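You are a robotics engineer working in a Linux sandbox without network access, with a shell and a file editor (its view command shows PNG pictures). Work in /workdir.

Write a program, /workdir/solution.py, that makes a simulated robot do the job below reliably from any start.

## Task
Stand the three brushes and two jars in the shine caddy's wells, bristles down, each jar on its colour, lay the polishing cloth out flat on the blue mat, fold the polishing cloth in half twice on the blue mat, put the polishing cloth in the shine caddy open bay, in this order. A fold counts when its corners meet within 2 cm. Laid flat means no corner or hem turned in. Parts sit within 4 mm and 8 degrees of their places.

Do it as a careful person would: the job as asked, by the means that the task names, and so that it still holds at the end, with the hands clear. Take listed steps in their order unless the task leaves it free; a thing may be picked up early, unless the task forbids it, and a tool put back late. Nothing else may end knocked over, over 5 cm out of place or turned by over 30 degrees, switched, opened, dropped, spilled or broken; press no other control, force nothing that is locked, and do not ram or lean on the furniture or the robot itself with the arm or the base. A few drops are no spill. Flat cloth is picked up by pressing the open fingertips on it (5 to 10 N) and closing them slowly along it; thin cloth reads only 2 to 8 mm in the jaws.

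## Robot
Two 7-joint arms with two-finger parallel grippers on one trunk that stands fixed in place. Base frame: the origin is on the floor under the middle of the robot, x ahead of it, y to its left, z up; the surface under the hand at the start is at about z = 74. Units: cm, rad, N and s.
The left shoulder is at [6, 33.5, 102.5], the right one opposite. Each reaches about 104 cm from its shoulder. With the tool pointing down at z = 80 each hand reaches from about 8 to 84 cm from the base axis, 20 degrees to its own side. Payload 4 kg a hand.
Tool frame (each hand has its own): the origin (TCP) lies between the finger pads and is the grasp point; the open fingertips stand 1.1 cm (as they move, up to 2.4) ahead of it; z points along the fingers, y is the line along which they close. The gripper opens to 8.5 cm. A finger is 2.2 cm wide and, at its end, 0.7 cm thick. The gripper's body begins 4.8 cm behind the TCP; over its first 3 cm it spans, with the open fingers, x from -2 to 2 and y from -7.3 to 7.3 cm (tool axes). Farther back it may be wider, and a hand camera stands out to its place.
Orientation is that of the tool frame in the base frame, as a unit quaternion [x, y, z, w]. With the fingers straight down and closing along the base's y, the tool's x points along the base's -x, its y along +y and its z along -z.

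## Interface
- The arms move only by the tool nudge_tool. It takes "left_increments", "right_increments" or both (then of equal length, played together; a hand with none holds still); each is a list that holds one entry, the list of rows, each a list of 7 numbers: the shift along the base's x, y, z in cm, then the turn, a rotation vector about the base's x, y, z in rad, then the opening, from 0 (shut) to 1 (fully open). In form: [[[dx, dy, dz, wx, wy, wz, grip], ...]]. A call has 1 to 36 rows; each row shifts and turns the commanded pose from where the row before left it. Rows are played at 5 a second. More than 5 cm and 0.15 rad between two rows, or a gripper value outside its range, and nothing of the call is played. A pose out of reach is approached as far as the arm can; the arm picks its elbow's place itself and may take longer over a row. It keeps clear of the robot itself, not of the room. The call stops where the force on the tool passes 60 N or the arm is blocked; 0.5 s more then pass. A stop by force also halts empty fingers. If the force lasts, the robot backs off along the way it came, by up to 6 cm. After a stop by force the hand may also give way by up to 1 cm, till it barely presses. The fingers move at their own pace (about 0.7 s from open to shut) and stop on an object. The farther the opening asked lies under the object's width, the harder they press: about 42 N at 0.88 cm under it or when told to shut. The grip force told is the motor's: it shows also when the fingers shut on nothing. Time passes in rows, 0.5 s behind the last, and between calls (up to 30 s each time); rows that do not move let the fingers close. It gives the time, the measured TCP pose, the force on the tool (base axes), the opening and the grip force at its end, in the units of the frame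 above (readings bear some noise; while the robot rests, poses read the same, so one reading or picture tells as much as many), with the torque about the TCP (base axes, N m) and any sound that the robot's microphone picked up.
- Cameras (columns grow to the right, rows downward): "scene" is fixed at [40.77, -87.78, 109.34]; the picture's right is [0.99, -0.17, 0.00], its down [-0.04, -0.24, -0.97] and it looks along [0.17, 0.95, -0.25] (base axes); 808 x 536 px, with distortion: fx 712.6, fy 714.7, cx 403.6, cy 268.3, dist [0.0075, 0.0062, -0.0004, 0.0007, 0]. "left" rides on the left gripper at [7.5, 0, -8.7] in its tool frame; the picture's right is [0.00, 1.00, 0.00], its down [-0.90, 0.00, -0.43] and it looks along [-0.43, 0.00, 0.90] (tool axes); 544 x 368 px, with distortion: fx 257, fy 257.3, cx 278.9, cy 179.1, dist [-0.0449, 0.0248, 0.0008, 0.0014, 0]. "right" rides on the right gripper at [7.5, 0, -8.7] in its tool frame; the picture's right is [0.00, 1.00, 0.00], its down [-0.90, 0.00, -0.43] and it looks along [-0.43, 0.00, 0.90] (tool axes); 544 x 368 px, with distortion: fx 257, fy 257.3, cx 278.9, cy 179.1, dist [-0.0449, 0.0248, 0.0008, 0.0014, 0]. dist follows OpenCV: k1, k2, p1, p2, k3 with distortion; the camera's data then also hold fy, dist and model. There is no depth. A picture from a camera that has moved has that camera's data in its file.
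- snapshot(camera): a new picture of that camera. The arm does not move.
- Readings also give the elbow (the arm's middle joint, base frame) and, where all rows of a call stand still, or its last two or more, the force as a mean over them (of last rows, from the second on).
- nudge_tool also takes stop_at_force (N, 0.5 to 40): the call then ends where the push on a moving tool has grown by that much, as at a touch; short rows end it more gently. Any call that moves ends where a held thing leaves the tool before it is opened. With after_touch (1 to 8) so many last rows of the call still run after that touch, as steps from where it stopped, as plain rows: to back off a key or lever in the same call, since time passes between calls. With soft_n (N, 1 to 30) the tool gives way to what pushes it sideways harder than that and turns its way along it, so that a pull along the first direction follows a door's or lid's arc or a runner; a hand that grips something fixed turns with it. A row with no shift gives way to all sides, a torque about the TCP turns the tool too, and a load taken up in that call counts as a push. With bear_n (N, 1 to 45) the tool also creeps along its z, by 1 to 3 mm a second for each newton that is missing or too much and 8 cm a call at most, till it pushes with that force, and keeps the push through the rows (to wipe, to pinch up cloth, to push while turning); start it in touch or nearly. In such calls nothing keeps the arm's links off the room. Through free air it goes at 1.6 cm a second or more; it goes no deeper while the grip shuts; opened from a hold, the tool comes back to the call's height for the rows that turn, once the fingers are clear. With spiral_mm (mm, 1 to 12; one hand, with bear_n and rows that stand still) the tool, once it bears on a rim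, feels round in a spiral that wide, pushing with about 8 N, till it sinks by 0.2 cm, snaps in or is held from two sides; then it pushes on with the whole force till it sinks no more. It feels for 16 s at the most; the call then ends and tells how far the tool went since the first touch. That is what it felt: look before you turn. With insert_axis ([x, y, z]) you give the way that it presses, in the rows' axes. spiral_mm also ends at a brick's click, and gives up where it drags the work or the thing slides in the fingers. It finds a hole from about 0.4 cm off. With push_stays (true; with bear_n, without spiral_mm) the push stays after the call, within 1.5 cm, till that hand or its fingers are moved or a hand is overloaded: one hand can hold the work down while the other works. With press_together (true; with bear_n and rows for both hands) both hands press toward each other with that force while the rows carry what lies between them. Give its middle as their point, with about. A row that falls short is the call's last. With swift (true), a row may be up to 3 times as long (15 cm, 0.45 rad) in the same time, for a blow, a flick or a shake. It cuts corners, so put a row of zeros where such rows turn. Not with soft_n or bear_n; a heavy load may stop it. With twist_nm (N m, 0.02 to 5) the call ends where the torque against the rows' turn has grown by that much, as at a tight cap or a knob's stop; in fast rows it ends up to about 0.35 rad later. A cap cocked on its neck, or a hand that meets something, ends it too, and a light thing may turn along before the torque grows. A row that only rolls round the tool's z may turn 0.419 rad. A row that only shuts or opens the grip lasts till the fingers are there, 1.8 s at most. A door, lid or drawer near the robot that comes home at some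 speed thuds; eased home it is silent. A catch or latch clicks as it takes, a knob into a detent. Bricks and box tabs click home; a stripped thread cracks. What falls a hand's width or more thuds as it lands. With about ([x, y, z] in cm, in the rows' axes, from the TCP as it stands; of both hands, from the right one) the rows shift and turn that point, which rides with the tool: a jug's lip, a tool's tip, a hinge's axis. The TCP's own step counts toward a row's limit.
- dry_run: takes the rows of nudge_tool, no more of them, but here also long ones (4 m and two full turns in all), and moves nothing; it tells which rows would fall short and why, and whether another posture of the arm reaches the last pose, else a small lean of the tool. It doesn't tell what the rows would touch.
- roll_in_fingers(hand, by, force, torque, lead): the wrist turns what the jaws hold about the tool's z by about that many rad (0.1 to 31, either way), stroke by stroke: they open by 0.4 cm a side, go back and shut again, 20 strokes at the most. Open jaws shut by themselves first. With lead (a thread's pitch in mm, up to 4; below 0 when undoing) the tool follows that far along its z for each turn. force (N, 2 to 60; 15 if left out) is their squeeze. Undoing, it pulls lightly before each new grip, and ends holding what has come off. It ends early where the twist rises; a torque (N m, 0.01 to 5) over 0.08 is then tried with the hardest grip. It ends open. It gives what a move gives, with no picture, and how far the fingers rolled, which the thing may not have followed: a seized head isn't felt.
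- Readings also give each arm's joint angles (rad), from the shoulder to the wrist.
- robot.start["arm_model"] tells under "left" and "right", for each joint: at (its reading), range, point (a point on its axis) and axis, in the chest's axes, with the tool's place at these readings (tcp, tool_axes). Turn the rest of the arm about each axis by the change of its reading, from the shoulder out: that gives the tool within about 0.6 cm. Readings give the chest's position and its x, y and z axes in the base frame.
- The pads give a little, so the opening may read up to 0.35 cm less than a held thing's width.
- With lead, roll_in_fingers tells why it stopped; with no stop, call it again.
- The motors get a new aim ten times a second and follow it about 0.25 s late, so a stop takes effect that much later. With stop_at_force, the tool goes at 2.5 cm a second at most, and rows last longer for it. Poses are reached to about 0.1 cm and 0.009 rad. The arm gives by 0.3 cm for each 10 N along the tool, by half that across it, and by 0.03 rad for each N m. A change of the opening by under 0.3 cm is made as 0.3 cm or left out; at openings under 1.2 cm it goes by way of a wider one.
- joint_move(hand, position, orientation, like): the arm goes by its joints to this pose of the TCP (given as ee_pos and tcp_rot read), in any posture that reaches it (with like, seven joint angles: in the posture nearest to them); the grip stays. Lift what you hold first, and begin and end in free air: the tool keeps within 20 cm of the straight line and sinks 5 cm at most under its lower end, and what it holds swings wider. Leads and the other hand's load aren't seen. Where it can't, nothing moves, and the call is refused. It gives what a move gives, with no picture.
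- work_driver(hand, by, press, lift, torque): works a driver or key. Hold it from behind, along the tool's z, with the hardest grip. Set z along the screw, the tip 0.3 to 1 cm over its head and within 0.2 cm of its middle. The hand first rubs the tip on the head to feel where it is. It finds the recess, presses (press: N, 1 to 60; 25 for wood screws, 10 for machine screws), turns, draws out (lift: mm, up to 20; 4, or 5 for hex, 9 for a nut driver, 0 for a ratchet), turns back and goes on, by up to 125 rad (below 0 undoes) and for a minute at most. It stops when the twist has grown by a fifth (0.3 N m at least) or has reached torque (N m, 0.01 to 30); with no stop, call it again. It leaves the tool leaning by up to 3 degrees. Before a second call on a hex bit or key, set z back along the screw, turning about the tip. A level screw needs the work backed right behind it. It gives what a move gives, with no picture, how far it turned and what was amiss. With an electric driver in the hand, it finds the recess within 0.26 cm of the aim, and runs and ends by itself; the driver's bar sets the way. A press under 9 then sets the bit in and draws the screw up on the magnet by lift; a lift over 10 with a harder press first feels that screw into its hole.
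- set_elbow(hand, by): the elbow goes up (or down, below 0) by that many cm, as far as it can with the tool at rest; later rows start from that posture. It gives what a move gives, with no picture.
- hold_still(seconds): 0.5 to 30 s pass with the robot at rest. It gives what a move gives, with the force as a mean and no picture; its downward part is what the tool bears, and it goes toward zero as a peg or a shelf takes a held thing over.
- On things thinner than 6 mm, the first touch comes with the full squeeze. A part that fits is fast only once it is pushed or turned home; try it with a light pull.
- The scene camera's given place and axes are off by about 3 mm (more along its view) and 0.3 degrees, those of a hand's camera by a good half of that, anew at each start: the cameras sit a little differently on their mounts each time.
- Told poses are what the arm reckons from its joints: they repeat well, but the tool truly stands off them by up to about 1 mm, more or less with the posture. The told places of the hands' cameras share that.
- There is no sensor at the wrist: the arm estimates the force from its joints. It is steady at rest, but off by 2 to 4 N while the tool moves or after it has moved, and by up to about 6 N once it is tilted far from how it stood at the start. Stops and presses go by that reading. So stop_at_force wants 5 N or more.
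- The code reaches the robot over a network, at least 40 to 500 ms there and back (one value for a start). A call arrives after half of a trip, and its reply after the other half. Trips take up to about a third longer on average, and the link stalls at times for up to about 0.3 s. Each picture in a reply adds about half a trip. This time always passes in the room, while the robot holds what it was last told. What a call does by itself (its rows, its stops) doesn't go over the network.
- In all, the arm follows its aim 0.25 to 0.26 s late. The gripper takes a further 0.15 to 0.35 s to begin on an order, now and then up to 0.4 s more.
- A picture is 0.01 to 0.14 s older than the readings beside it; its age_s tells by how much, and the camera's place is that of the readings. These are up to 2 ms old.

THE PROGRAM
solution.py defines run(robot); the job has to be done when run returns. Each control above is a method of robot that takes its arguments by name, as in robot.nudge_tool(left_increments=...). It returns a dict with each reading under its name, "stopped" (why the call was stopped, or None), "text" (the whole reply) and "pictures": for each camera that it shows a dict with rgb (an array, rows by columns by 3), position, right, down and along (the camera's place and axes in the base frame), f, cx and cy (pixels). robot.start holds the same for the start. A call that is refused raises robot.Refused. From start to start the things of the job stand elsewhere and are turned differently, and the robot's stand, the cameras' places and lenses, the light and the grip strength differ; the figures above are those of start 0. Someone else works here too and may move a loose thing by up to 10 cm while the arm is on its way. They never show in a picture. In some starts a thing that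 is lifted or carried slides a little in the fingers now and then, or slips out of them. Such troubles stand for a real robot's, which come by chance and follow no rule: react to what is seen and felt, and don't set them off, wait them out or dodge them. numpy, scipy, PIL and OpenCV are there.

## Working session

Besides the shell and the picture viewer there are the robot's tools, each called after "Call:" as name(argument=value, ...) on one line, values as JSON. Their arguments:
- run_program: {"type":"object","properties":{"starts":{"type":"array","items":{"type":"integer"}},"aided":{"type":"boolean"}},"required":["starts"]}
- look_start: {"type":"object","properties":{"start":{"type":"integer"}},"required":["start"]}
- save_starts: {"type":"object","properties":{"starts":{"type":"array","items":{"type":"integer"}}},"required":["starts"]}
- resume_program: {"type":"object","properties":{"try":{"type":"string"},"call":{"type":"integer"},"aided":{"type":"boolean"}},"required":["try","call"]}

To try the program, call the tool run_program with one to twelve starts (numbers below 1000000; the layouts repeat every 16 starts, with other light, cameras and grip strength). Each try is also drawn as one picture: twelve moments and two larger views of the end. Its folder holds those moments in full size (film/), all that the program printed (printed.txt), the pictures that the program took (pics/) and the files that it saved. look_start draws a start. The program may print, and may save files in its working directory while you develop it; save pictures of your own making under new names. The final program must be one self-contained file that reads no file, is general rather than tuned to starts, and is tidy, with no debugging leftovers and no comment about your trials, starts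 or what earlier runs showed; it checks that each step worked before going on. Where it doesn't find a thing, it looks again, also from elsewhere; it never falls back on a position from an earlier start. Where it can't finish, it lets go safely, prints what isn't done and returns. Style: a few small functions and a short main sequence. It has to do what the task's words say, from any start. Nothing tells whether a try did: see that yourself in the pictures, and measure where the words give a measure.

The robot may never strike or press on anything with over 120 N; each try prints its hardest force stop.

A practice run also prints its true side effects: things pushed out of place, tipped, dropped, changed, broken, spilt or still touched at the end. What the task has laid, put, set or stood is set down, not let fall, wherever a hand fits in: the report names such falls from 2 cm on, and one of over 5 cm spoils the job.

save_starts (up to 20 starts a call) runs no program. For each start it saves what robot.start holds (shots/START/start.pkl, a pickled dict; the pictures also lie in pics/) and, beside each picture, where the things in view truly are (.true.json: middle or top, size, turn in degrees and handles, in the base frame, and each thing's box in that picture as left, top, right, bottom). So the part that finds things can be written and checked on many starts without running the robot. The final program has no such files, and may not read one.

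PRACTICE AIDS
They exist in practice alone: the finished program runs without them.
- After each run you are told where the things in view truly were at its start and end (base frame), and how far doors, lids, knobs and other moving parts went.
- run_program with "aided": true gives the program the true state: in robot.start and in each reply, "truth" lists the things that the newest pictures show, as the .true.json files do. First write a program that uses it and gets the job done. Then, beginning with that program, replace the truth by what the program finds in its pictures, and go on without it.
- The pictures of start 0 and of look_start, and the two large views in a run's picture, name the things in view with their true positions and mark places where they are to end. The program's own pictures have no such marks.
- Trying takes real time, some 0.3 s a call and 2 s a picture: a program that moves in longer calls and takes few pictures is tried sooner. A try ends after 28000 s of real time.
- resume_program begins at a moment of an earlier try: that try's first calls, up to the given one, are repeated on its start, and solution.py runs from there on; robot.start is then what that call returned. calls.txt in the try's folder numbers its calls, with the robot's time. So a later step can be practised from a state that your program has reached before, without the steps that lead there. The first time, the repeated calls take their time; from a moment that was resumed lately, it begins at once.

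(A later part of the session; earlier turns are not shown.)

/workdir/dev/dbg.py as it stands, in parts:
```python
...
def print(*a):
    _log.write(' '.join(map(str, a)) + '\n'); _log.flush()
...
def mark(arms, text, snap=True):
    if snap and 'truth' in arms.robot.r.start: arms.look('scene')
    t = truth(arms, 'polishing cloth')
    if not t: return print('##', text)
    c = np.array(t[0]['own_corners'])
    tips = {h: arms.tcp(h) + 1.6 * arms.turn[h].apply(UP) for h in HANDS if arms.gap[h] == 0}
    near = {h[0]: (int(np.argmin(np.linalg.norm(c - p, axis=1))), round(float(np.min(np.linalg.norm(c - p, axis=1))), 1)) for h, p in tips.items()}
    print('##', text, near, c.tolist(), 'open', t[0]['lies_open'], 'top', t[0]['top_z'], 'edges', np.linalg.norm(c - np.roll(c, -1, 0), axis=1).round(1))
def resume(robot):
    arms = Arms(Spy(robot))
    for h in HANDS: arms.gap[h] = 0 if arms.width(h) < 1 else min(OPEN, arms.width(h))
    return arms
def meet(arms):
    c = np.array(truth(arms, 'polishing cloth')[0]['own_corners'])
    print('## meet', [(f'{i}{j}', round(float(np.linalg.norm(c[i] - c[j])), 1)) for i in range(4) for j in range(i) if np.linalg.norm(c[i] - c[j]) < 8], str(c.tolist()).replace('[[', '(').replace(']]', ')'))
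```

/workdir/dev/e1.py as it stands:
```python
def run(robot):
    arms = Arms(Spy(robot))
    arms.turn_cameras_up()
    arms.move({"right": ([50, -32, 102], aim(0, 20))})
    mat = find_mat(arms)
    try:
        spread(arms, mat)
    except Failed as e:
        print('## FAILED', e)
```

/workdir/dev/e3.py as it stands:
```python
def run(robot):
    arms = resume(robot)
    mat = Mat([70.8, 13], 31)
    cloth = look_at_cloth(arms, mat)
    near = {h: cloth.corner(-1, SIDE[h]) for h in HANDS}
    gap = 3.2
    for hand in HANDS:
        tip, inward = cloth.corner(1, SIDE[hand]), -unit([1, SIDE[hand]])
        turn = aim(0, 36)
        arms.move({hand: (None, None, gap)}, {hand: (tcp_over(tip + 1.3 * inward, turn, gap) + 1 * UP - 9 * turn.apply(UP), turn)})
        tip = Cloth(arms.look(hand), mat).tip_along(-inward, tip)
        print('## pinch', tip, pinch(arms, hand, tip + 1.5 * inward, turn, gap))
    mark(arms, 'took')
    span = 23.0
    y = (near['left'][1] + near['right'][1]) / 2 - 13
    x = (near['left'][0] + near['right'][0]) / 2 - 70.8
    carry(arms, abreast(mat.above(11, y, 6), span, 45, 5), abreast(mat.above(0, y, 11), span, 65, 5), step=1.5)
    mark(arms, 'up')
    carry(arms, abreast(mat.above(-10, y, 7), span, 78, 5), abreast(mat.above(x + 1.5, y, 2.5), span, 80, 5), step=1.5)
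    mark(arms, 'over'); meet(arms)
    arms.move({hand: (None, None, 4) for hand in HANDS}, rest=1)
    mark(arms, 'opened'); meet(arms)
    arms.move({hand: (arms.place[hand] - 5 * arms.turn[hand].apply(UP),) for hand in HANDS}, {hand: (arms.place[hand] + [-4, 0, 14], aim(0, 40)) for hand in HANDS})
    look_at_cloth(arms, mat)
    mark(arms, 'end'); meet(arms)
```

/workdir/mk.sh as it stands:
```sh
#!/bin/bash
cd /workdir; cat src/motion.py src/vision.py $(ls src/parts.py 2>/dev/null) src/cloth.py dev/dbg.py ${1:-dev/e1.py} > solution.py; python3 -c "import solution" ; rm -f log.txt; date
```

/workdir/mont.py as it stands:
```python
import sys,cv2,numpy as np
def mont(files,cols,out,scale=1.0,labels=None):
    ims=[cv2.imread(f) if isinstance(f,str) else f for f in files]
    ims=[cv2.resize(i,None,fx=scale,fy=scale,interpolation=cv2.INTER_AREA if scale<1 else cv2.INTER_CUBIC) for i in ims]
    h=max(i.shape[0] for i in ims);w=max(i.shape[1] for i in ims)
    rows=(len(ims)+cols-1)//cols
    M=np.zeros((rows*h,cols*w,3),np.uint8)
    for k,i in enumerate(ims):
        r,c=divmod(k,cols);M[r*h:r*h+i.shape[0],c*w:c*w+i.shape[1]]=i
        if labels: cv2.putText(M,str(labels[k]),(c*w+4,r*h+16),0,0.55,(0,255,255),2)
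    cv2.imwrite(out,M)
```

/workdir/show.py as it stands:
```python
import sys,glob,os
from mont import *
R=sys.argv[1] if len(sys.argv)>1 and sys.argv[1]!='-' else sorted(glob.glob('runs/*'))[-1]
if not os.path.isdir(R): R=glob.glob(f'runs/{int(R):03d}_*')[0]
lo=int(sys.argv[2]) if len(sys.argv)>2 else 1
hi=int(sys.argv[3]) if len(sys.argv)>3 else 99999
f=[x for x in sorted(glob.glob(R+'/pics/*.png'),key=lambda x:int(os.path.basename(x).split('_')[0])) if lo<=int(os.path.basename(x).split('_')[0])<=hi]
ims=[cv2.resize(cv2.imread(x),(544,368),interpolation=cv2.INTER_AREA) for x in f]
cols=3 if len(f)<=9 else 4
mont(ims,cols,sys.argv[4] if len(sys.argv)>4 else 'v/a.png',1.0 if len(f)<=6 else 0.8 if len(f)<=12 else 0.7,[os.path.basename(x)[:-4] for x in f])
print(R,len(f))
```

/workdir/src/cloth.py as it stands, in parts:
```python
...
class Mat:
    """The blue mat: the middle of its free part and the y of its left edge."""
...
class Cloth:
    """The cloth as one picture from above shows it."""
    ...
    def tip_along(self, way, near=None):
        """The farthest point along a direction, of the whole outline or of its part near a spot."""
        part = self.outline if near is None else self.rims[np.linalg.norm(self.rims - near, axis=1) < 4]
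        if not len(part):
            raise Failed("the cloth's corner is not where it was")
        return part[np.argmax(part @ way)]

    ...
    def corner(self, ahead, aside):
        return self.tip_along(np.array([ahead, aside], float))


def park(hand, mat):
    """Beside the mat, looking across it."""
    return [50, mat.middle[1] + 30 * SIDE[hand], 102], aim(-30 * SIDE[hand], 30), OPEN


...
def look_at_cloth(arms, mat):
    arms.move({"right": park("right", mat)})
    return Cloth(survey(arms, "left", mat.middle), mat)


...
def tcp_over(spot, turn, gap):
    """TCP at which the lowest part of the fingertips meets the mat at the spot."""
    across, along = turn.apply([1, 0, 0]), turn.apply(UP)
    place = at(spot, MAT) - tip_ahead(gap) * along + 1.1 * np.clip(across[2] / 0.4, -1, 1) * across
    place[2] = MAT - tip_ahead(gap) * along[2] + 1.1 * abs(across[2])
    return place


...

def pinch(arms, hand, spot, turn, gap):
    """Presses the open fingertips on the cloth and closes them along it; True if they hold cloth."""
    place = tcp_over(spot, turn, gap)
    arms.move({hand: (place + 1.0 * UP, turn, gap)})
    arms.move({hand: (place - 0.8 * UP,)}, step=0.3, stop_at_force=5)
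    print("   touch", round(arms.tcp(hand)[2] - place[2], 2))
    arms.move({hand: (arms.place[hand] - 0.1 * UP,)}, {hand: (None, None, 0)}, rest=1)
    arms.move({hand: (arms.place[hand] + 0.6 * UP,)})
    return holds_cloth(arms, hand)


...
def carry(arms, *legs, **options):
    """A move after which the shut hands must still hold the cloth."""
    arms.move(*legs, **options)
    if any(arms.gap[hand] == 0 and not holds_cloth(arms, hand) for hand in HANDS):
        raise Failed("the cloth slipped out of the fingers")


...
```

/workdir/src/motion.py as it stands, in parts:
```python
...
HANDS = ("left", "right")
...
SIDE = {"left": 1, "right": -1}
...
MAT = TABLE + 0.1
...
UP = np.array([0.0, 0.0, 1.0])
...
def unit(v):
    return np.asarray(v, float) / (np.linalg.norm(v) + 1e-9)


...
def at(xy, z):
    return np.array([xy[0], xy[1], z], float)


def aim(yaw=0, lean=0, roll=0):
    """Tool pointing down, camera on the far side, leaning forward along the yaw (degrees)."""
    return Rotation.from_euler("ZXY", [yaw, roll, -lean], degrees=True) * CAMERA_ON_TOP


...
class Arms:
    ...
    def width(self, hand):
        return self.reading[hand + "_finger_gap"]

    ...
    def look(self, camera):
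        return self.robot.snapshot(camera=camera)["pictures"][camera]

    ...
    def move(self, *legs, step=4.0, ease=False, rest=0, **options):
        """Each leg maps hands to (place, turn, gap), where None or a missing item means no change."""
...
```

View /workdir/v/a.png

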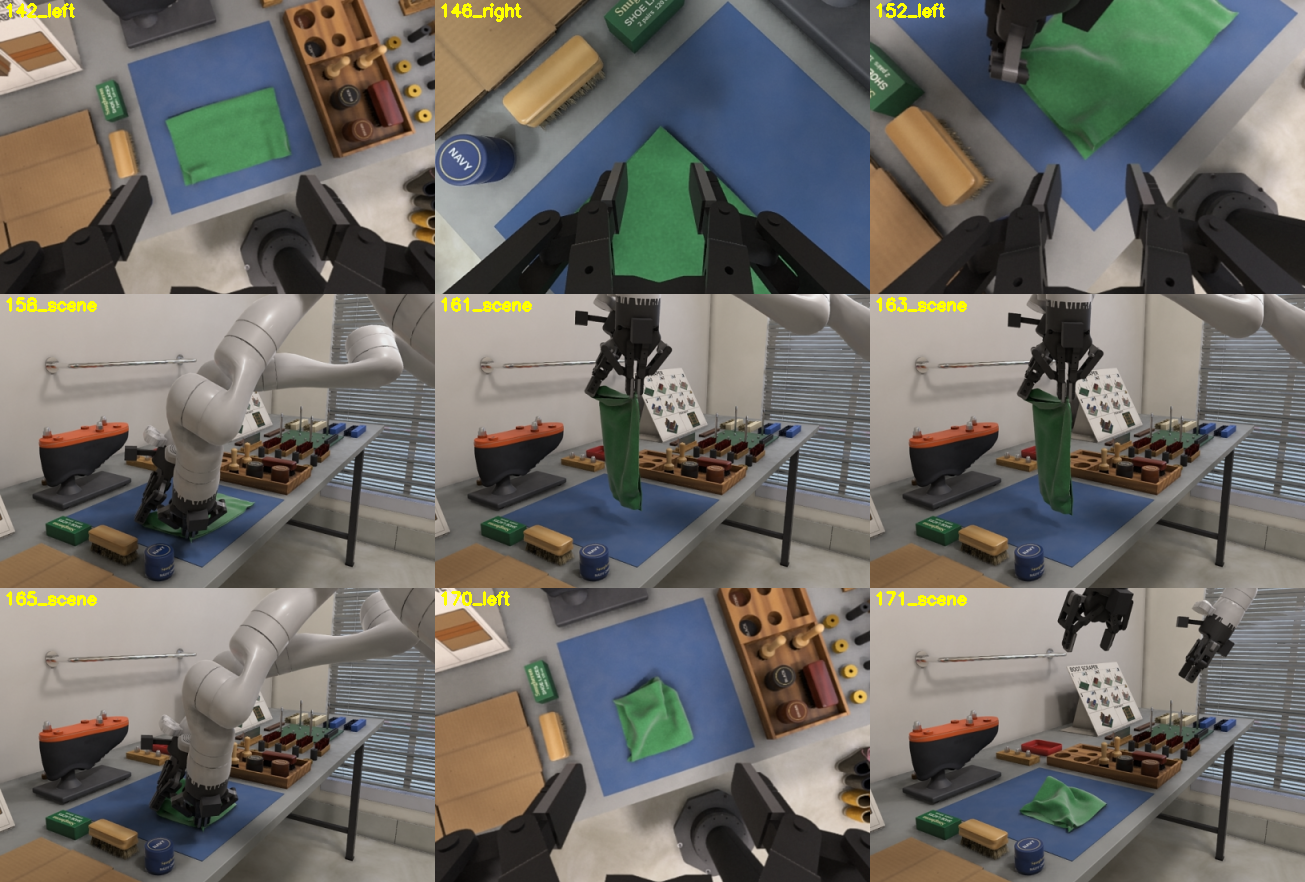

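```bash
cd /workdir; cat > dev/e6.py <<'E'
def take_corners(arms, mat, grips, inset, gap):
    cloth = look_at_cloth(arms, mat)
    spots = {}
    if list(grips)[0] == 'right': arms.move({'left': park('left', mat)})
    for hand, (ahead, aside, turn) in grips.items():
        tip, inward = cloth.corner(ahead, aside), -unit([ahead, aside])
        arms.move({hand: (None, None, gap)}, {hand: (tcp_over(tip + inset * inward, turn, gap) + 2 * UP - 8 * turn.apply(UP), turn)})
        tip = Cloth(arms.look(hand), mat).tip_along(-inward, tip)
        spots[hand] = tip + inset * inward
        print('## pinch', tip, pinch(arms, hand, tip + inset * inward, turn, gap), arms.width(hand))
    mark(arms, 'took')
    return spots
def release(arms, mat):
    arms.move({hand: (None, None, 5) for hand in HANDS}, rest=1)
    arms.move({hand: (arms.place[hand] - 5 * arms.turn[hand].apply(UP),) for hand in HANDS}, {hand: (arms.place[hand] - 12 * arms.turn[hand].apply(UP) + 4 * UP,) for hand in HANDS})
    c = look_at_cloth(arms, mat)
    print('## box', cv2.minAreaRect(c.outline.astype(np.float32)))
    mark(arms, 'end'); meet(arms)
def fold2(arms, mat):
    spots = take_corners(arms, mat, {'left': (1, -1, aim(-45, 30)), 'right': (-1, -1, aim(45, 35))}, 1.8, 4.0)
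    def A(y, h, l):
        turns = {'left': aim(-45, 30), 'right': aim(45, l)}
        return {k: (at([spots[k][0], y], MAT + h) - 2.4 * turns[k].apply(UP), turns[k]) for k in HANDS}
    yh = 6
    carry(arms, A(7, 15, 20), A(8, 27, 10), step=3)
    carry(arms, A(yh - 3, 27, 10), ease=True, rest=6, step=2)
    mark(arms, 'hang'); meet(arms)
    carry(arms, A(yh - 2.5, 24.5, 10), A(yh + 9, 13, 20), A(yh + 20, 6, 30), step=1.5)
    mark(arms, 'dragged'); meet(arms)
    carry(arms, A(yh + 16, 10, 30), A(yh + 10, 9, 25), A(yh + 4, 4, 30), A(yh + 1.6, 1.4, 35), step=1.5)
    mark(arms, 'laid'); meet(arms)
    release(arms, mat)
def run(robot):
    arms = resume(robot)
    mat = Mat([70.8, 13], 31)
    fold2(arms, mat)
E
./mk.sh dev/e6.py
```

```text
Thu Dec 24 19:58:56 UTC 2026
```

Call:
resume_program(try="015_start4", call=108, aided=true)

```text
start 4: the program ran to its end; ended at 277 s after 29 calls; force stops 0; side effects: none; picture: runs/017_start4/film.png
truly, at the start (base frame, cm): black cream jar middle [65.2, -13.6, 76.9], turned 0.0 degrees; brown cream jar middle [57.4, -13.6, 76.9], turned 0.0 degrees; dauber brush middle [71.8, -13.3, 78.7], turned -90.0 degrees; dauber brush middle [71.8, -21.3, 78.7], turned -90.0 degrees; shine brush middle [61.2, -21.3, 76.8], turned 0.0 degrees; polishing cloth middle [77.2, 4.6, 76.1], its own corners [[70.2, 12.6, 77.3], [68.8, 5.5, 74.2], [83.0, 1.4, 74.2], [86.7, 10.8, 76.1]], 25% lying open; blue mat top [70.8, 13.0, 74.1], turned -90.0 degrees; shine caddy open bay top [64.3, -17.3, 74.8], turned 0.0 degrees; thumb nut middle [55.8, -31.2, 74.7], turned -90.0 degrees; spacer middle [55.8, -36.8, 75.7], turned -90.0 degrees; thumb nut middle [62.0, -31.2, 74.7], turned -90.0 degrees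; spacer middle [62.0, -36.8, 75.7], turned -90.0 degrees; thumb nut middle [68.2, -31.2, 74.7], turned -90.0 degrees; spacer middle [68.2, -36.8, 75.7], turned -90.0 degrees; sole brush middle [56.3, -46.5, 76.0], turned -88.0 degrees; sole brush middle [62.5, -46.5, 76.0], turned -91.0 degrees
truly, at the end (base frame, cm): black cream jar middle [65.2, -13.6, 76.9], turned 0.0 degrees; brown cream jar middle [57.5, -13.7, 76.9], turned 0.0 degrees; dauber brush middle [71.8, -13.3, 78.7], turned -90.0 degrees; dauber brush middle [71.8, -21.3, 78.7], turned -90.0 degrees; shine brush middle [61.2, -21.3, 76.8], turned 0.0 degrees; polishing cloth middle [66.0, 13.5, 75.3], its own corners [[58.5, 4.2, 74.8], [72.1, 16.5, 75.2], [64.8, 4.3, 75.4], [55.6, 10.8, 75.1]], 29% lying open; blue mat top [70.8, 13.0, 74.1], turned -90.0 degrees; shine caddy open bay top [64.3, -17.3, 74.8], turned 0.0 degrees; thumb nut middle [55.8, -31.2, 74.7], turned -90.0 degrees; thumb nut middle [62.0, -31.2, 74.7], turned -90.0 degrees; spacer middle [55.8, -36.8, 75.7], turned -90.0 degrees; spacer middle [62.0, -36.8, 75.7], turned -90.0 degrees; thumb nut middle [68.2, -31.2, 74.7], turned -90.0 degrees; shine caddy middle [71.0, -17.3, 75.4], turned 0.0 degrees; spacer middle [68.2, -36.8, 75.7], turned -90.0 degrees; thumb nut middle [74.4, -31.2, 74.7], turned -90.0 degrees
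truly, parts that move: brown carton back wall turns from 90 (shut) to 0 (open) degrees: 178 at the start, 178 to 178 on the way, 178 at the end; brown carton back top flap turns from 90 (shut) to 0 (open) degrees: 0 at the start, 0 to 0 on the way, 0 at the end; brown carton back bottom flap turns from 90 (shut) to 0 (open) degrees: 0 at the start, 0 to 0 on the way, 0 at the end
```

```bash
cd /workdir; cat runs/017*/log.txt | cut -c1-200 | grep -v '^\[.*snap' | tail -32; python3 show.py 17
```

```text
[4] t=229.3/4 l p=[69.05, 4.07, 85.4] a=[-45, 30, 0] f=[3.0, 1.4, 2.8] gap=4.03 gf=0.2
[6] t=231.2/6 l p=[71.62, 1.37, 77.52] a=[-45, 30, 0] f=[2.7, 2.2, 1.6] gap=4.03 gf=0.0
[7] t=233.2/10 STOP l p=[71.63, 1.41, 76.66] a=[-45, 30, 0] f=[2.7, 1.0, 2.2] gap=4.03 gf=0.0
   touch 0.18
[8] t=235.4/19 l p=[71.59, 1.41, 76.8] a=[-45, 30, 0] f=[3.1, 3.3, 5.0] gap=0.29 gf=27.2
[9] t=236.7/24 l p=[71.52, 1.33, 77.07] a=[-45, 30, 0] f=[2.4, 1.1, -0.1] gap=0.29 gf=26.7
## pinch [72.9  0. ] True 0.29
[10] t=240.1/36 r p=[54.9, -1.43, 85.05] a=[45, 35, 0] f=[-1.7, 0.5, -0.9] gap=3.95 gf=0.1
[12] t=242.1/41 r p=[59.15, 1.46, 77.47] a=[45, 35, 0] f=[-2.3, -0.1, -0.6] gap=4.0 gf=0.1
[13] t=243.8/45 STOP r p=[59.11, 1.49, 76.83] a=[45, 35, 0] f=[-0.7, 1.0, 0.2] gap=4.0 gf=0.7
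   touch 0.37
[14] t=250.1/61 r p=[59.39, 1.35, 76.94] a=[45, 35, 0] f=[1.0, 0.3, 1.3] gap=0.29 gf=5.5
[15] t=251.0/64 r p=[59.36, 1.33, 77.25] a=[45, 35, 0] f=[1.8, 1.2, -1.7] gap=0.29 gf=6.0
## pinch [58.1  0.4] True 0.29
## took {'l': (1, 12.0), 'r': (1, 2.3)} [[58.0, -0.2, 75.8], [60.1, -0.1, 74.9], [57.5, 24.6, 74.2], [57.4, 22.9, 74.4]] open 0.45 top 77.1 edges [ 2.3 24.8  1.7 23.2]
[17] t=254.7/79 l p=[70.85, 9.5, 102.85] a=[-46, 29, -3] f=[9.3, 7.2, -4.4] gap=0.29 gf=26.9 r p=[59.14, 7.43, 104.05] a=[45, 13, -1] f=[-8.3, -5.0, 2.2] gap=0.31 gf=6.2
[18] t=257.5/89 l p=[70.87, 4.47, 102.86] a=[-46, 30, -3] f=[9.4, 9.3, -5.0] gap=0.29 gf=27.1 r p=[59.16, 2.4, 104.01] a=[45, 14, -1] f=[-7.8, -4.1, 3.8] gap=0.31 gf=6.2
## hang {'l': (1, 12.3), 'r': (0, 2.5)} [[58.3, 0.3, 102.5], [73.3, 5.4, 89.4], [63.8, 5.0, 74.2], [57.0, 1.0, 81.9]] open 0.14 top 103.1 edges [20.6 17.9 11.  20.7]
## meet [] (58.3, 0.3, 102.5], [73.3, 5.4, 89.4], [63.8, 5.0, 74.2], [57.0, 1.0, 81.9)
[20] t=263.1/107 l p=[70.65, 26.86, 82.04] a=[-45, 30, 0] f=[-0.6, 2.5, 1.9] gap=0.29 gf=26.9 r p=[58.59, 25.11, 81.91] a=[45, 30, 0] f=[0.8, 0.1, -0.2] gap=0.29 gf=5.5
## dragged {'l': (1, 9.2), 'r': (0, 2.6)} [[58.0, 23.4, 79.9], [72.2, 18.3, 76.3], [64.6, 5.0, 75.5], [55.7, 11.3, 75.2]] open 0.43 top 81.3 edges [15.5 15.3 10.9 13.2]
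## meet [] (58.0, 23.4, 79.9], [72.2, 18.3, 76.3], [64.6, 5.0, 75.5], [55.7, 11.3, 75.2)
[22] t=268.0/125 l p=[70.65, 8.38, 77.48] a=[-45, 30, 0] f=[1.3, 1.9, -1.4] gap=0.29 gf=27.0 r p=[58.49, 6.65, 77.47] a=[45, 35, 0] f=[-0.6, 2.7, -0.1] gap=0.29 gf=6.6
## laid {'l': (2, 7.4), 'r': (0, 2.6)} [[58.1, 5.1, 75.3], [72.0, 16.4, 75.1], [64.6, 4.6, 75.4], [55.7, 10.7, 74.9]] open 0.28 top 77.5 edges [17.9 13.9 10.8  6.1]
## meet [('20', 6.5), ('30', 6.1)] (58.1, 5.1, 75.3], [72.0, 16.4, 75.1], [64.6, 4.6, 75.4], [55.7, 10.7, 74.9)
[24] t=270.4/131 l p=[70.67, 8.45, 77.54] a=[-45, 30, 0] f=[2.5, 1.7, -1.4] gap=5.04 gf=0.0 r p=[58.46, 6.58, 77.37] a=[45, 35, 0] f=[-2.2, 1.8, -0.1] gap=4.99 gf=0.0
[25] t=272.2/133 l p=[66.45, 12.67, 91.86] a=[-45, 30, 0] f=[3.5, 0.8, 0.3] gap=5.04 gf=0.0 r p=[53.6, 1.68, 91.26] a=[45, 35, 0] f=[-2.0, 2.3, -1.3] gap=4.97 gf=0.1
[26] t=274.2/134 r p=[50.04, -16.99, 101.87] a=[30, 30, 0] f=[-1.5, 1.5, -0.7] gap=8.53 gf=0.0
[27] t=276.3/136 l p=[58.35, 16.86, 110.08] a=[-18, 30, 0] f=[1.7, 2.0, 1.3] gap=8.53 gf=0.0
## box ((64.79701232910156, 11.686752319335938), (19.71427345275879, 15.400428771972656), 0.9166575074195862)
## end {} [[58.5, 4.2, 74.8], [72.1, 16.5, 75.2], [64.8, 4.3, 75.4], [55.6, 10.8, 75.1]] open 0.29 top 77.5 edges [18.3 14.2 11.3  7.2]
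## meet [('20', 6.3), ('30', 7.2)] (58.5, 4.2, 74.8], [72.1, 16.5, 75.2], [64.8, 4.3, 75.4], [55.6, 10.8, 75.1)
runs/017_start4 9
```

View /workdir/v/a.png

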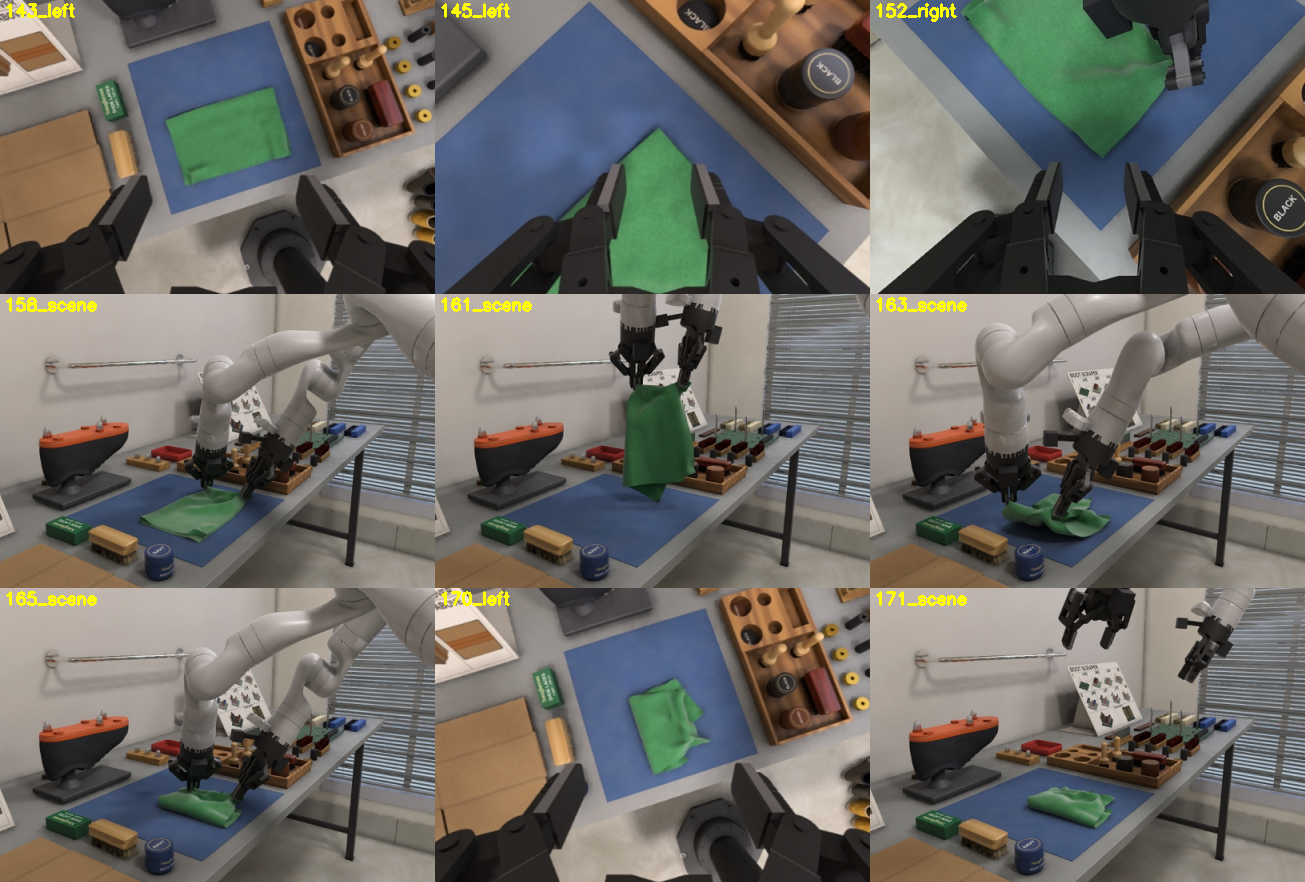

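```bash
cd /workdir; cat > dev/e7.py <<'E'
def look_box(arms, mat):
    c = look_at_cloth(arms, mat)
    print('## box', cv2.minAreaRect(c.outline.astype(np.float32)))
    mark(arms, 'end'); meet(arms)
    return c
def tips_at(points, turns):
    return {h: (points[h] - 2.4 * turns[h].apply(UP), turns[h]) for h in HANDS}
def fold1(arms, mat):
    cloth = look_at_cloth(arms, mat)
    mark(arms, 'start')
    gap = 2.6
    spots = {}
    for h in HANDS:
        a, b = cloth.corner(1, SIDE[h]), cloth.corner(-1, SIDE[h])
        print('## corners', a, b)
        spots[h] = (a + b) / 2 - [0, 1.5 * SIDE[h]]
    T = lambda tilt: {h: aim(-90 * SIDE[h], 20, tilt * SIDE[h]) for h in HANDS}
    arms.move({h: (tcp_over(spots[h], T(0)[h], gap) + 8 * UP, T(0)[h], gap) for h in HANDS})
    for h in HANDS:
        print('## pinch', spots[h], pinch(arms, h, spots[h], T(0)[h], gap), arms.width(h))
    mark(arms, 'took')
    span = np.linalg.norm(spots['left'] - spots['right'])
    A = lambda x, z, tilt: tips_at({h: at([x, 13 + SIDE[h] * span / 2], MAT + z) for h in HANDS}, T(tilt))
    carry(arms, A(72, 19, 20), step=2)
    carry(arms, A(75, 18.5, 25), ease=True, rest=5, step=1)
    mark(arms, 'hang'); meet(arms)
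    carry(arms, A(73.5, 15.5, 25), A(65, 7.5, 30), A(58, 2.5, 35), A(55.5, 1.5, 35), step=1.5)
    mark(arms, 'laid'); meet(arms)
    arms.move({hand: (None, None, 2) for hand in HANDS}, rest=1)
    arms.move({hand: (arms.place[hand] + [-3, 0, 2.5],) for hand in HANDS}, {hand: (arms.place[hand] + [-4, 0, 14],) for hand in HANDS})
    return look_box(arms, mat)
def run(robot):
    arms = resume(robot)
    mat = Mat([70.8, 13], 31)
    fold1(arms, mat)
E
./mk.sh dev/e7.py
cat > r.sh <<'E'
#!/bin/bash
cd /workdir; R=$(ls -d runs/* | tail -1); echo $R; grep -v '^\[.*snap' $R/log.txt | grep -e '^##' -e '!!' ${2:+-e "$2"} | cut -c1-210 | tail -${1:-30}; python3 show.py $R
E
chmod +x r.sh
```

```text
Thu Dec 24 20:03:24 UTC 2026
```

Call:
resume_program(try="011_start4", call=83, aided=true)

```text
start 4: the program crashed; ended at 191 s after 15 calls; force stops 0; side effects: polishing cloth is still touched; picture: runs/018_start4/film.png
truly, at the start (base frame, cm): black cream jar middle [65.2, -13.6, 76.9], turned 0.0 degrees; brown cream jar middle [57.4, -13.6, 76.9], turned 0.0 degrees; dauber brush middle [71.8, -13.3, 78.7], turned -90.0 degrees; dauber brush middle [71.8, -21.3, 78.7], turned -90.0 degrees; shine brush middle [61.2, -21.3, 76.8], turned 0.0 degrees; polishing cloth middle [77.2, 4.6, 76.1], its own corners [[70.2, 12.6, 77.3], [68.8, 5.5, 74.2], [83.0, 1.4, 74.2], [86.7, 10.8, 76.1]], 25% lying open; blue mat top [70.8, 13.0, 74.1], turned -90.0 degrees; shine caddy open bay top [64.3, -17.3, 74.8], turned 0.0 degrees; thumb nut middle [55.8, -31.2, 74.7], turned -90.0 degrees; spacer middle [55.8, -36.8, 75.7], turned -90.0 degrees; thumb nut middle [62.0, -31.2, 74.7], turned -90.0 degrees; spacer middle [62.0, -36.8, 75.7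], turned -90.0 degrees; thumb nut middle [68.2, -31.2, 74.7], turned -90.0 degrees; spacer middle [68.2, -36.8, 75.7], turned -90.0 degrees; sole brush middle [56.3, -46.5, 76.0], turned -88.0 degrees; sole brush middle [62.5, -46.5, 76.0], turned -91.0 degrees
truly, at the end (base frame, cm): black cream jar middle [65.2, -13.6, 76.9], turned 0.0 degrees; brown cream jar middle [57.5, -13.7, 76.9], turned 0.0 degrees; dauber brush middle [71.8, -13.3, 78.7], turned -90.0 degrees; dauber brush middle [71.8, -21.3, 78.7], turned -90.0 degrees; shine brush middle [61.2, -21.3, 76.8], turned 0.0 degrees; polishing cloth middle [71.6, 5.9, 81.3], its own corners [[71.2, -1.5, 77.9], [71.7, -0.5, 78.7], [80.7, 14.9, 75.4], [60.8, 10.4, 74.2]], 30% lying open; blue mat top [70.8, 13.0, 74.1], turned -90.0 degrees; shine caddy open bay top [64.3, -17.3, 74.8], turned 0.0 degrees; suede brush middle [68.3, 36.3, 76.0], turned -2.0 degrees; lace box middle [81.0, 36.3, 75.3], turned 2.0 degrees; navy cream jar middle [57.3, 36.3, 76.1], turned -90.0 degrees; shiny stud middle [95.4, 14.8, 90.8], turned -90.0 degrees; shine caddy middle [71.0, -17.3, 75.4], turned 0.0 degrees; shiny stud middle [100.4, 26.3, 90.8], turned -90.0 degrees; football boot middle [98.3, 16.0, 82.0], turned -90.0 degrees; shiny stud middle [100.9, 8.8, 90.8], turned -90.0 degrees
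truly, parts that move: brown carton right wall turns from 90 (shut) to 0 (open) degrees: 2 at the start, 2 to 2 on the way, 2 at the end; brown carton right top flap turns from 90 (shut) to 0 (open) degrees: -0 at the start, -0 to -0 on the way, -0 at the end
Traceback (most recent call last):
  File "solution.py", line 606, in run
    fold1(arms, mat)
    ~~~~~^^^^^^^^^^^
  File "solution.py", line 595, in fold1
    carry(arms, A(72, 19, 20), step=2)
    ~~~~~^^^^^^^^^^^^^^^^^^^^^^^^^^^^^
  File "solution.py", line 374, in carry
    raise Failed("the cloth slipped out of the fingers")
<run_path>.Failed: the cloth slipped out of the fingers
```

```bash
cd /workdir; ./r.sh 40 .
```

```text
runs/018_start4
[1] t=166.0/1 r p=[49.94, -16.96, 102.01] a=[30, 30, 0] f=[-1.8, 1.0, -1.4] gap=8.53 gf=0.0
[2] t=167.0/1 l p=[58.5, 16.94, 110.11] a=[-18, 30, 0] f=[2.9, 2.6, 0.6] gap=8.53 gf=0.2
## start {} [[53.3, 0.7, 74.8], [85.1, 0.0, 74.2], [85.7, 24.5, 75.4], [53.9, 24.8, 74.2]] open 0.96 top 75.4 edges [31.8 24.5 31.8 24.1]
## corners [86.4 24.7] [54.1 24.7]
## corners [85.3  0. ] [53.6  0.7]
[5] t=170.8/5 l p=[70.27, 23.25, 84.6] a=[-90, 20, -1] f=[1.5, 1.4, -0.6] gap=2.6 gf=0.0 r p=[69.47, 2.0, 84.65] a=[90, 20, 0] f=[-3.3, 1.7, -1.2] gap=2.55 gf=0.1
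[6] t=172.2/6 l p=[70.26, 23.21, 77.62] a=[-90, 20, -1] f=[1.1, 2.0, -1.2] gap=2.6 gf=0.0
[7] t=173.9/8 STOP l p=[70.32, 23.18, 76.93] a=[-90, 20, 0] f=[1.0, 0.6, 0.2] gap=2.6 gf=0.0
   touch 0.31
[8] t=180.1/17 l p=[70.28, 23.18, 76.94] a=[-90, 20, 0] f=[1.2, 2.3, 1.3] gap=0.73 gf=10.4
[9] t=181.3/20 STOP l p=[70.22, 23.17, 77.4] a=[-90, 20, 0] f=[1.4, 1.3, -0.4] gap=0.21 gf=1.7
   !! ['stopped in row 1 (left hand): the held thing left the tool; the commanded pose is now the measured one']
## pinch [70.25 23.2 ] True 0.21
[10] t=182.5/20 r p=[69.49, 2.03, 77.72] a=[90, 20, 0] f=[-0.5, 2.1, -1.3] gap=2.55 gf=0.0
[11] t=184.3/22 STOP r p=[69.45, 1.99, 76.89] a=[90, 20, 0] f=[-0.9, 2.2, 0.7] gap=2.55 gf=0.0
   touch 0.27
[12] t=186.3/26 r p=[69.44, 2.07, 76.98] a=[90, 20, 0] f=[-1.6, 2.9, 2.5] gap=0.21 gf=26.5
[13] t=187.4/28 r p=[69.42, 2.03, 77.34] a=[90, 20, 0] f=[-0.2, 2.3, -1.5] gap=0.21 gf=26.9
## pinch [69.45  1.85] True 0.21
## took {'l': (2, 15.4), 'r': (1, 14.6)} [[54.5, -0.2, 74.7], [83.7, -0.2, 74.2], [85.5, 23.9, 75.4], [54.0, 24.9, 74.2]] open 0.93 top 76.1 edges [29.2 24.2 31.5 25.1]
[15] t=190.4/40 l p=[71.18, 24.49, 95.18] a=[-90, 20, 20] f=[2.9, 1.0, 0.4] gap=0.0 gf=22.2 r p=[71.2, 1.54, 95.19] a=[90, 20, -20] f=[-1.8, 2.7, -2.7] gap=0.21 gf=26.3
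runs/018_start4 3
```

View /workdir/v/a.png

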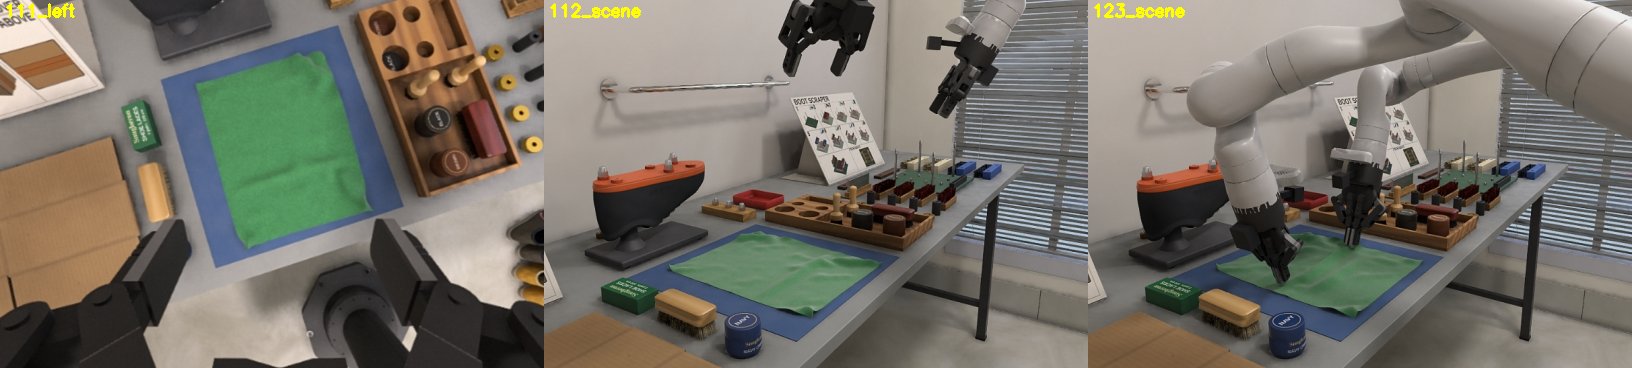

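```bash
cd /workdir; python3 - <<'E'
s=open('src/cloth.py').read()
s=s.replace("def pinch(arms, hand, spot, turn, gap):","def pinch(arms, hand, spot, turn, gap, press=0.1):").replace("arms.place[hand] - 0.1 * UP,)}, {hand: (None, None, 0)}","arms.place[hand] - press * UP,)}, {hand: (None, None, 0)}")
open('src/cloth.py','w').write(s)
s=open('dev/e7.py').read()
s=s.replace("gap = 2.6","gap = 3.2").replace("T(0)[h], gap), arms.width(h))","T(0)[h], gap, 0.25), arms.width(h))")
s=s.replace("    fold1(arms, mat)\n","    fold1(arms, mat)\n    fold2(arms, mat)\n") if 0 else s
open('dev/e7.py','w').write(s)
E
./mk.sh dev/e7.py
```

```text
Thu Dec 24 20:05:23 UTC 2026
```

Call:
resume_program(try="011_start4", call=83, aided=true)

```text
start 4: the program ran to its end; ended at 213 s after 25 calls; force stops 0; side effects: none; picture: runs/019_start4/film.png
truly, at the start (base frame, cm): black cream jar middle [65.2, -13.6, 76.9], turned 0.0 degrees; brown cream jar middle [57.4, -13.6, 76.9], turned 0.0 degrees; dauber brush middle [71.8, -13.3, 78.7], turned -90.0 degrees; dauber brush middle [71.8, -21.3, 78.7], turned -90.0 degrees; shine brush middle [61.2, -21.3, 76.8], turned 0.0 degrees; polishing cloth middle [77.2, 4.6, 76.1], its own corners [[70.2, 12.6, 77.3], [68.8, 5.5, 74.2], [83.0, 1.4, 74.2], [86.7, 10.8, 76.1]], 25% lying open; blue mat top [70.8, 13.0, 74.1], turned -90.0 degrees; shine caddy open bay top [64.3, -17.3, 74.8], turned 0.0 degrees; thumb nut middle [55.8, -31.2, 74.7], turned -90.0 degrees; spacer middle [55.8, -36.8, 75.7], turned -90.0 degrees; thumb nut middle [62.0, -31.2, 74.7], turned -90.0 degrees; spacer middle [62.0, -36.8, 75.7], turned -90.0 degrees; thumb nut middle [68.2, -31.2, 74.7], turned -90.0 degrees;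 spacer middle [68.2, -36.8, 75.7], turned -90.0 degrees; sole brush middle [56.3, -46.5, 76.0], turned -88.0 degrees; sole brush middle [62.5, -46.5, 76.0], turned -91.0 degrees
truly, at the end (base frame, cm): black cream jar middle [65.2, -13.6, 76.9], turned 0.0 degrees; brown cream jar middle [57.5, -13.7, 76.9], turned 0.0 degrees; dauber brush middle [71.8, -13.3, 78.7], turned -90.0 degrees; shine brush middle [61.2, -21.3, 76.8], turned 0.0 degrees; polishing cloth middle [62.6, 13.0, 74.4], its own corners [[70.2, 0.5, 74.6], [70.3, 1.1, 74.7], [69.6, 24.6, 76.6], [70.2, 25.1, 75.7]], 48% lying open; blue mat top [70.8, 13.0, 74.1], turned -90.0 degrees; navy cream jar middle [57.3, 36.3, 76.1], turned -90.0 degrees; suede brush middle [68.3, 36.3, 76.0], turned -2.0 degrees; shine caddy middle [71.0, -17.3, 75.4], turned 0.0 degrees; brown carton right wall middle [67.3, 50.5, 74.5], turned to 2.0 degrees (shut 90.0, open 0.0); lace box middle [81.0, 36.3, 75.3], turned 2.0 degrees; brown carton back bottom flap middle [57.9, 54.0, 75.2], turned to 0.0 degrees (shut 90.0, open 0.0); brown carton back wall middle [67.3, 54.0, 75.2], turned to 178.0 degrees (shut 90.0, open 0.0); brown carton back top flap middle [76.7, 54.0, 75.2], turned to 0.0 degrees (shut 90.0, open 0.0); shiny stud middle [95.4, 14.8, 90.8], turned -90.0 degrees; shiny stud middle [95.3, -7.0, 76.7], turned -90.0 degrees
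truly, parts that move: brown carton right wall turns from 90 (shut) to 0 (open) degrees: 2 at the start, 2 to 2 on the way, 2 at the end; brown carton right top flap turns from 90 (shut) to 0 (open) degrees: -0 at the start, -0 to -0 on the way, -0 at the end; brown carton back bottom flap turns from 90 (shut) to 0 (open) degrees: 0 at the start, 0 to 0 on the way, 0 at the end; brown carton back wall turns from 90 (shut) to 0 (open) degrees: 178 at the start, 178 to 178 on the way, 178 at the end; brown carton back top flap turns from 90 (shut) to 0 (open) degrees: 0 at the start, 0 to 0 on the way, 0 at the end
```

```bash
cd /workdir; ./r.sh 32 .
```

```text
runs/019_start4
## corners [85.3  0. ] [53.6  0.7]
[5] t=170.8/5 l p=[70.3, 23.16, 84.47] a=[-90, 20, -1] f=[1.2, 1.6, -0.5] gap=3.25 gf=0.0 r p=[69.42, 2.02, 84.54] a=[90, 20, 0] f=[-3.5, 1.7, -1.5] gap=3.17 gf=0.1
[6] t=172.0/5 l p=[70.31, 23.09, 77.61] a=[-90, 20, 0] f=[1.2, 0.9, -0.7] gap=3.25 gf=0.0
[7] t=173.8/7 STOP l p=[70.33, 23.09, 76.86] a=[-90, 20, 0] f=[1.0, 0.9, 0.5] gap=3.25 gf=0.0
   touch 0.3
[8] t=180.1/16 l p=[70.33, 23.07, 76.9] a=[-90, 20, 0] f=[0.8, 2.7, 4.5] gap=0.31 gf=4.3
[9] t=181.7/19 l p=[70.24, 23.06, 77.15] a=[-90, 20, 0] f=[1.0, 1.3, -1.1] gap=0.21 gf=26.7
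## pinch [70.25 23.2 ] True 0.21
[10] t=183.0/22 r p=[69.46, 2.04, 77.63] a=[90, 20, 0] f=[-1.7, 1.7, -1.5] gap=3.17 gf=0.0
[11] t=184.8/25 STOP r p=[69.43, 2.02, 76.82] a=[90, 20, 0] f=[-1.8, 1.4, 1.4] gap=3.17 gf=0.0
   touch 0.26
[12] t=190.9/35 r p=[69.56, 2.02, 76.85] a=[90, 20, 0] f=[-1.8, 1.7, 1.9] gap=0.39 gf=3.3
[13] t=192.5/38 r p=[69.43, 1.97, 77.11] a=[90, 20, 0] f=[-1.9, 1.0, -2.9] gap=0.21 gf=26.8
## pinch [69.45  1.85] True 0.21
## took {'l': (2, 14.7), 'r': (1, 14.5)} [[54.4, 0.6, 74.7], [83.7, 0.1, 74.2], [84.8, 24.7, 75.2], [55.5, 25.6, 74.2]] open 0.9 top 76.3 edges [29.3 24.6 29.3 25. ]
[15] t=196.0/47 l p=[71.04, 24.01, 95.22] a=[-90, 20, 20] f=[2.7, -3.5, 0.5] gap=0.21 gf=26.6 r p=[71.02, 1.93, 95.25] a=[90, 20, -20] f=[-2.6, 6.0, -0.8] gap=0.21 gf=26.5
[16] t=198.8/53 l p=[73.86, 23.98, 94.65] a=[-90, 20, 25] f=[1.7, -4.1, 0.1] gap=0.21 gf=26.6 r p=[73.89, 1.96, 94.64] a=[90, 20, -25] f=[-2.7, 6.4, -0.6] gap=0.21 gf=26.7
## hang {'l': (2, 15.7), 'r': (1, 14.8)} [[73.8, 0.6, 77.4], [74.9, 1.1, 78.5], [77.0, 25.0, 77.9], [76.0, 25.0, 77.4]] open 0.08 top 93.5 edges [ 1.6 24.   1.1 24.5]
## meet [('10', 1.6), ('32', 1.1)] (73.8, 0.6, 77.4], [74.9, 1.1, 78.5], [77.0, 25.0, 77.9], [76.0, 25.0, 77.4)
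[18] t=204.6/68 l p=[54.22, 24.1, 77.63] a=[-90, 20, 36] f=[3.8, -3.4, -0.8] gap=0.21 gf=26.9 r p=[54.21, 1.97, 77.58] a=[90, 20, -35] f=[-0.5, 7.7, -0.3] gap=0.21 gf=27.0
## laid {'l': (2, 14.6), 'r': (0, 15.4)} [[70.2, 0.5, 74.6], [70.3, 1.1, 74.7], [69.6, 24.6, 76.6], [70.2, 25.1, 75.7]] open 0.48 top 76.6 edges [ 0.6 23.6  1.2 24.6]
## meet [('10', 0.6), ('32', 1.2)] (70.2, 0.5, 74.6], [70.3, 1.1, 74.7], [69.6, 24.6, 76.6], [70.2, 25.1, 75.7)
[20] t=207.4/75 l p=[54.22, 23.96, 77.6] a=[-90, 20, 36] f=[3.8, 1.9, 1.3] gap=2.0 gf=0.1 r p=[54.21, 2.1, 77.66] a=[90, 20, -35] f=[0.3, 1.6, -0.7] gap=2.0 gf=0.1
[21] t=208.4/77 l p=[52.06, 24.16, 79.32] a=[-90, 20, 35] f=[2.5, 2.6, 0.1] gap=2.0 gf=0.0 r p=[51.4, 1.59, 79.82] a=[90, 20, -35] f=[-1.0, 0.9, -0.3] gap=2.0 gf=0.0
   !! ['left hand out of reach, approached as far as the arm can: row 1 (row 1: joint 6, 7 at its end (1 is at the shoulder); sh']
[22] t=210.2/78 r p=[51.43, 1.55, 79.77] a=[90, 20, -35] f=[-2.1, 0.4, 0.5] gap=8.48 gf=0.0
   !! ['right hand out of reach, approached as far as the arm can: row 1 (row 1: the arm would meet the other arm; short by 2.4 ']
[23] t=211.9/79 l p=[52.77, 23.36, 82.62] a=[-82, 21, 31] f=[3.2, 1.4, 0.3] gap=8.53 gf=0.1
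   !! ['left hand out of reach, approached as far as the arm can: row 2 (row 2: the arm would meet the other arm; short by 1.2 c']
## box ((63.02493667602539, 16.505184173583984), (19.78045654296875, 18.20887565612793), 86.44215393066406)
## end {} [[70.2, 0.5, 74.6], [70.3, 1.1, 74.7], [69.6, 24.6, 76.6], [70.2, 25.1, 75.7]] open 0.48 top 76.6 edges [ 0.6 23.6  1.2 24.6]
## meet [('10', 0.6), ('32', 1.2)] (70.2, 0.5, 74.6], [70.3, 1.1, 74.7], [69.6, 24.6, 76.6], [70.2, 25.1, 75.7)
runs/019_start4 7
```

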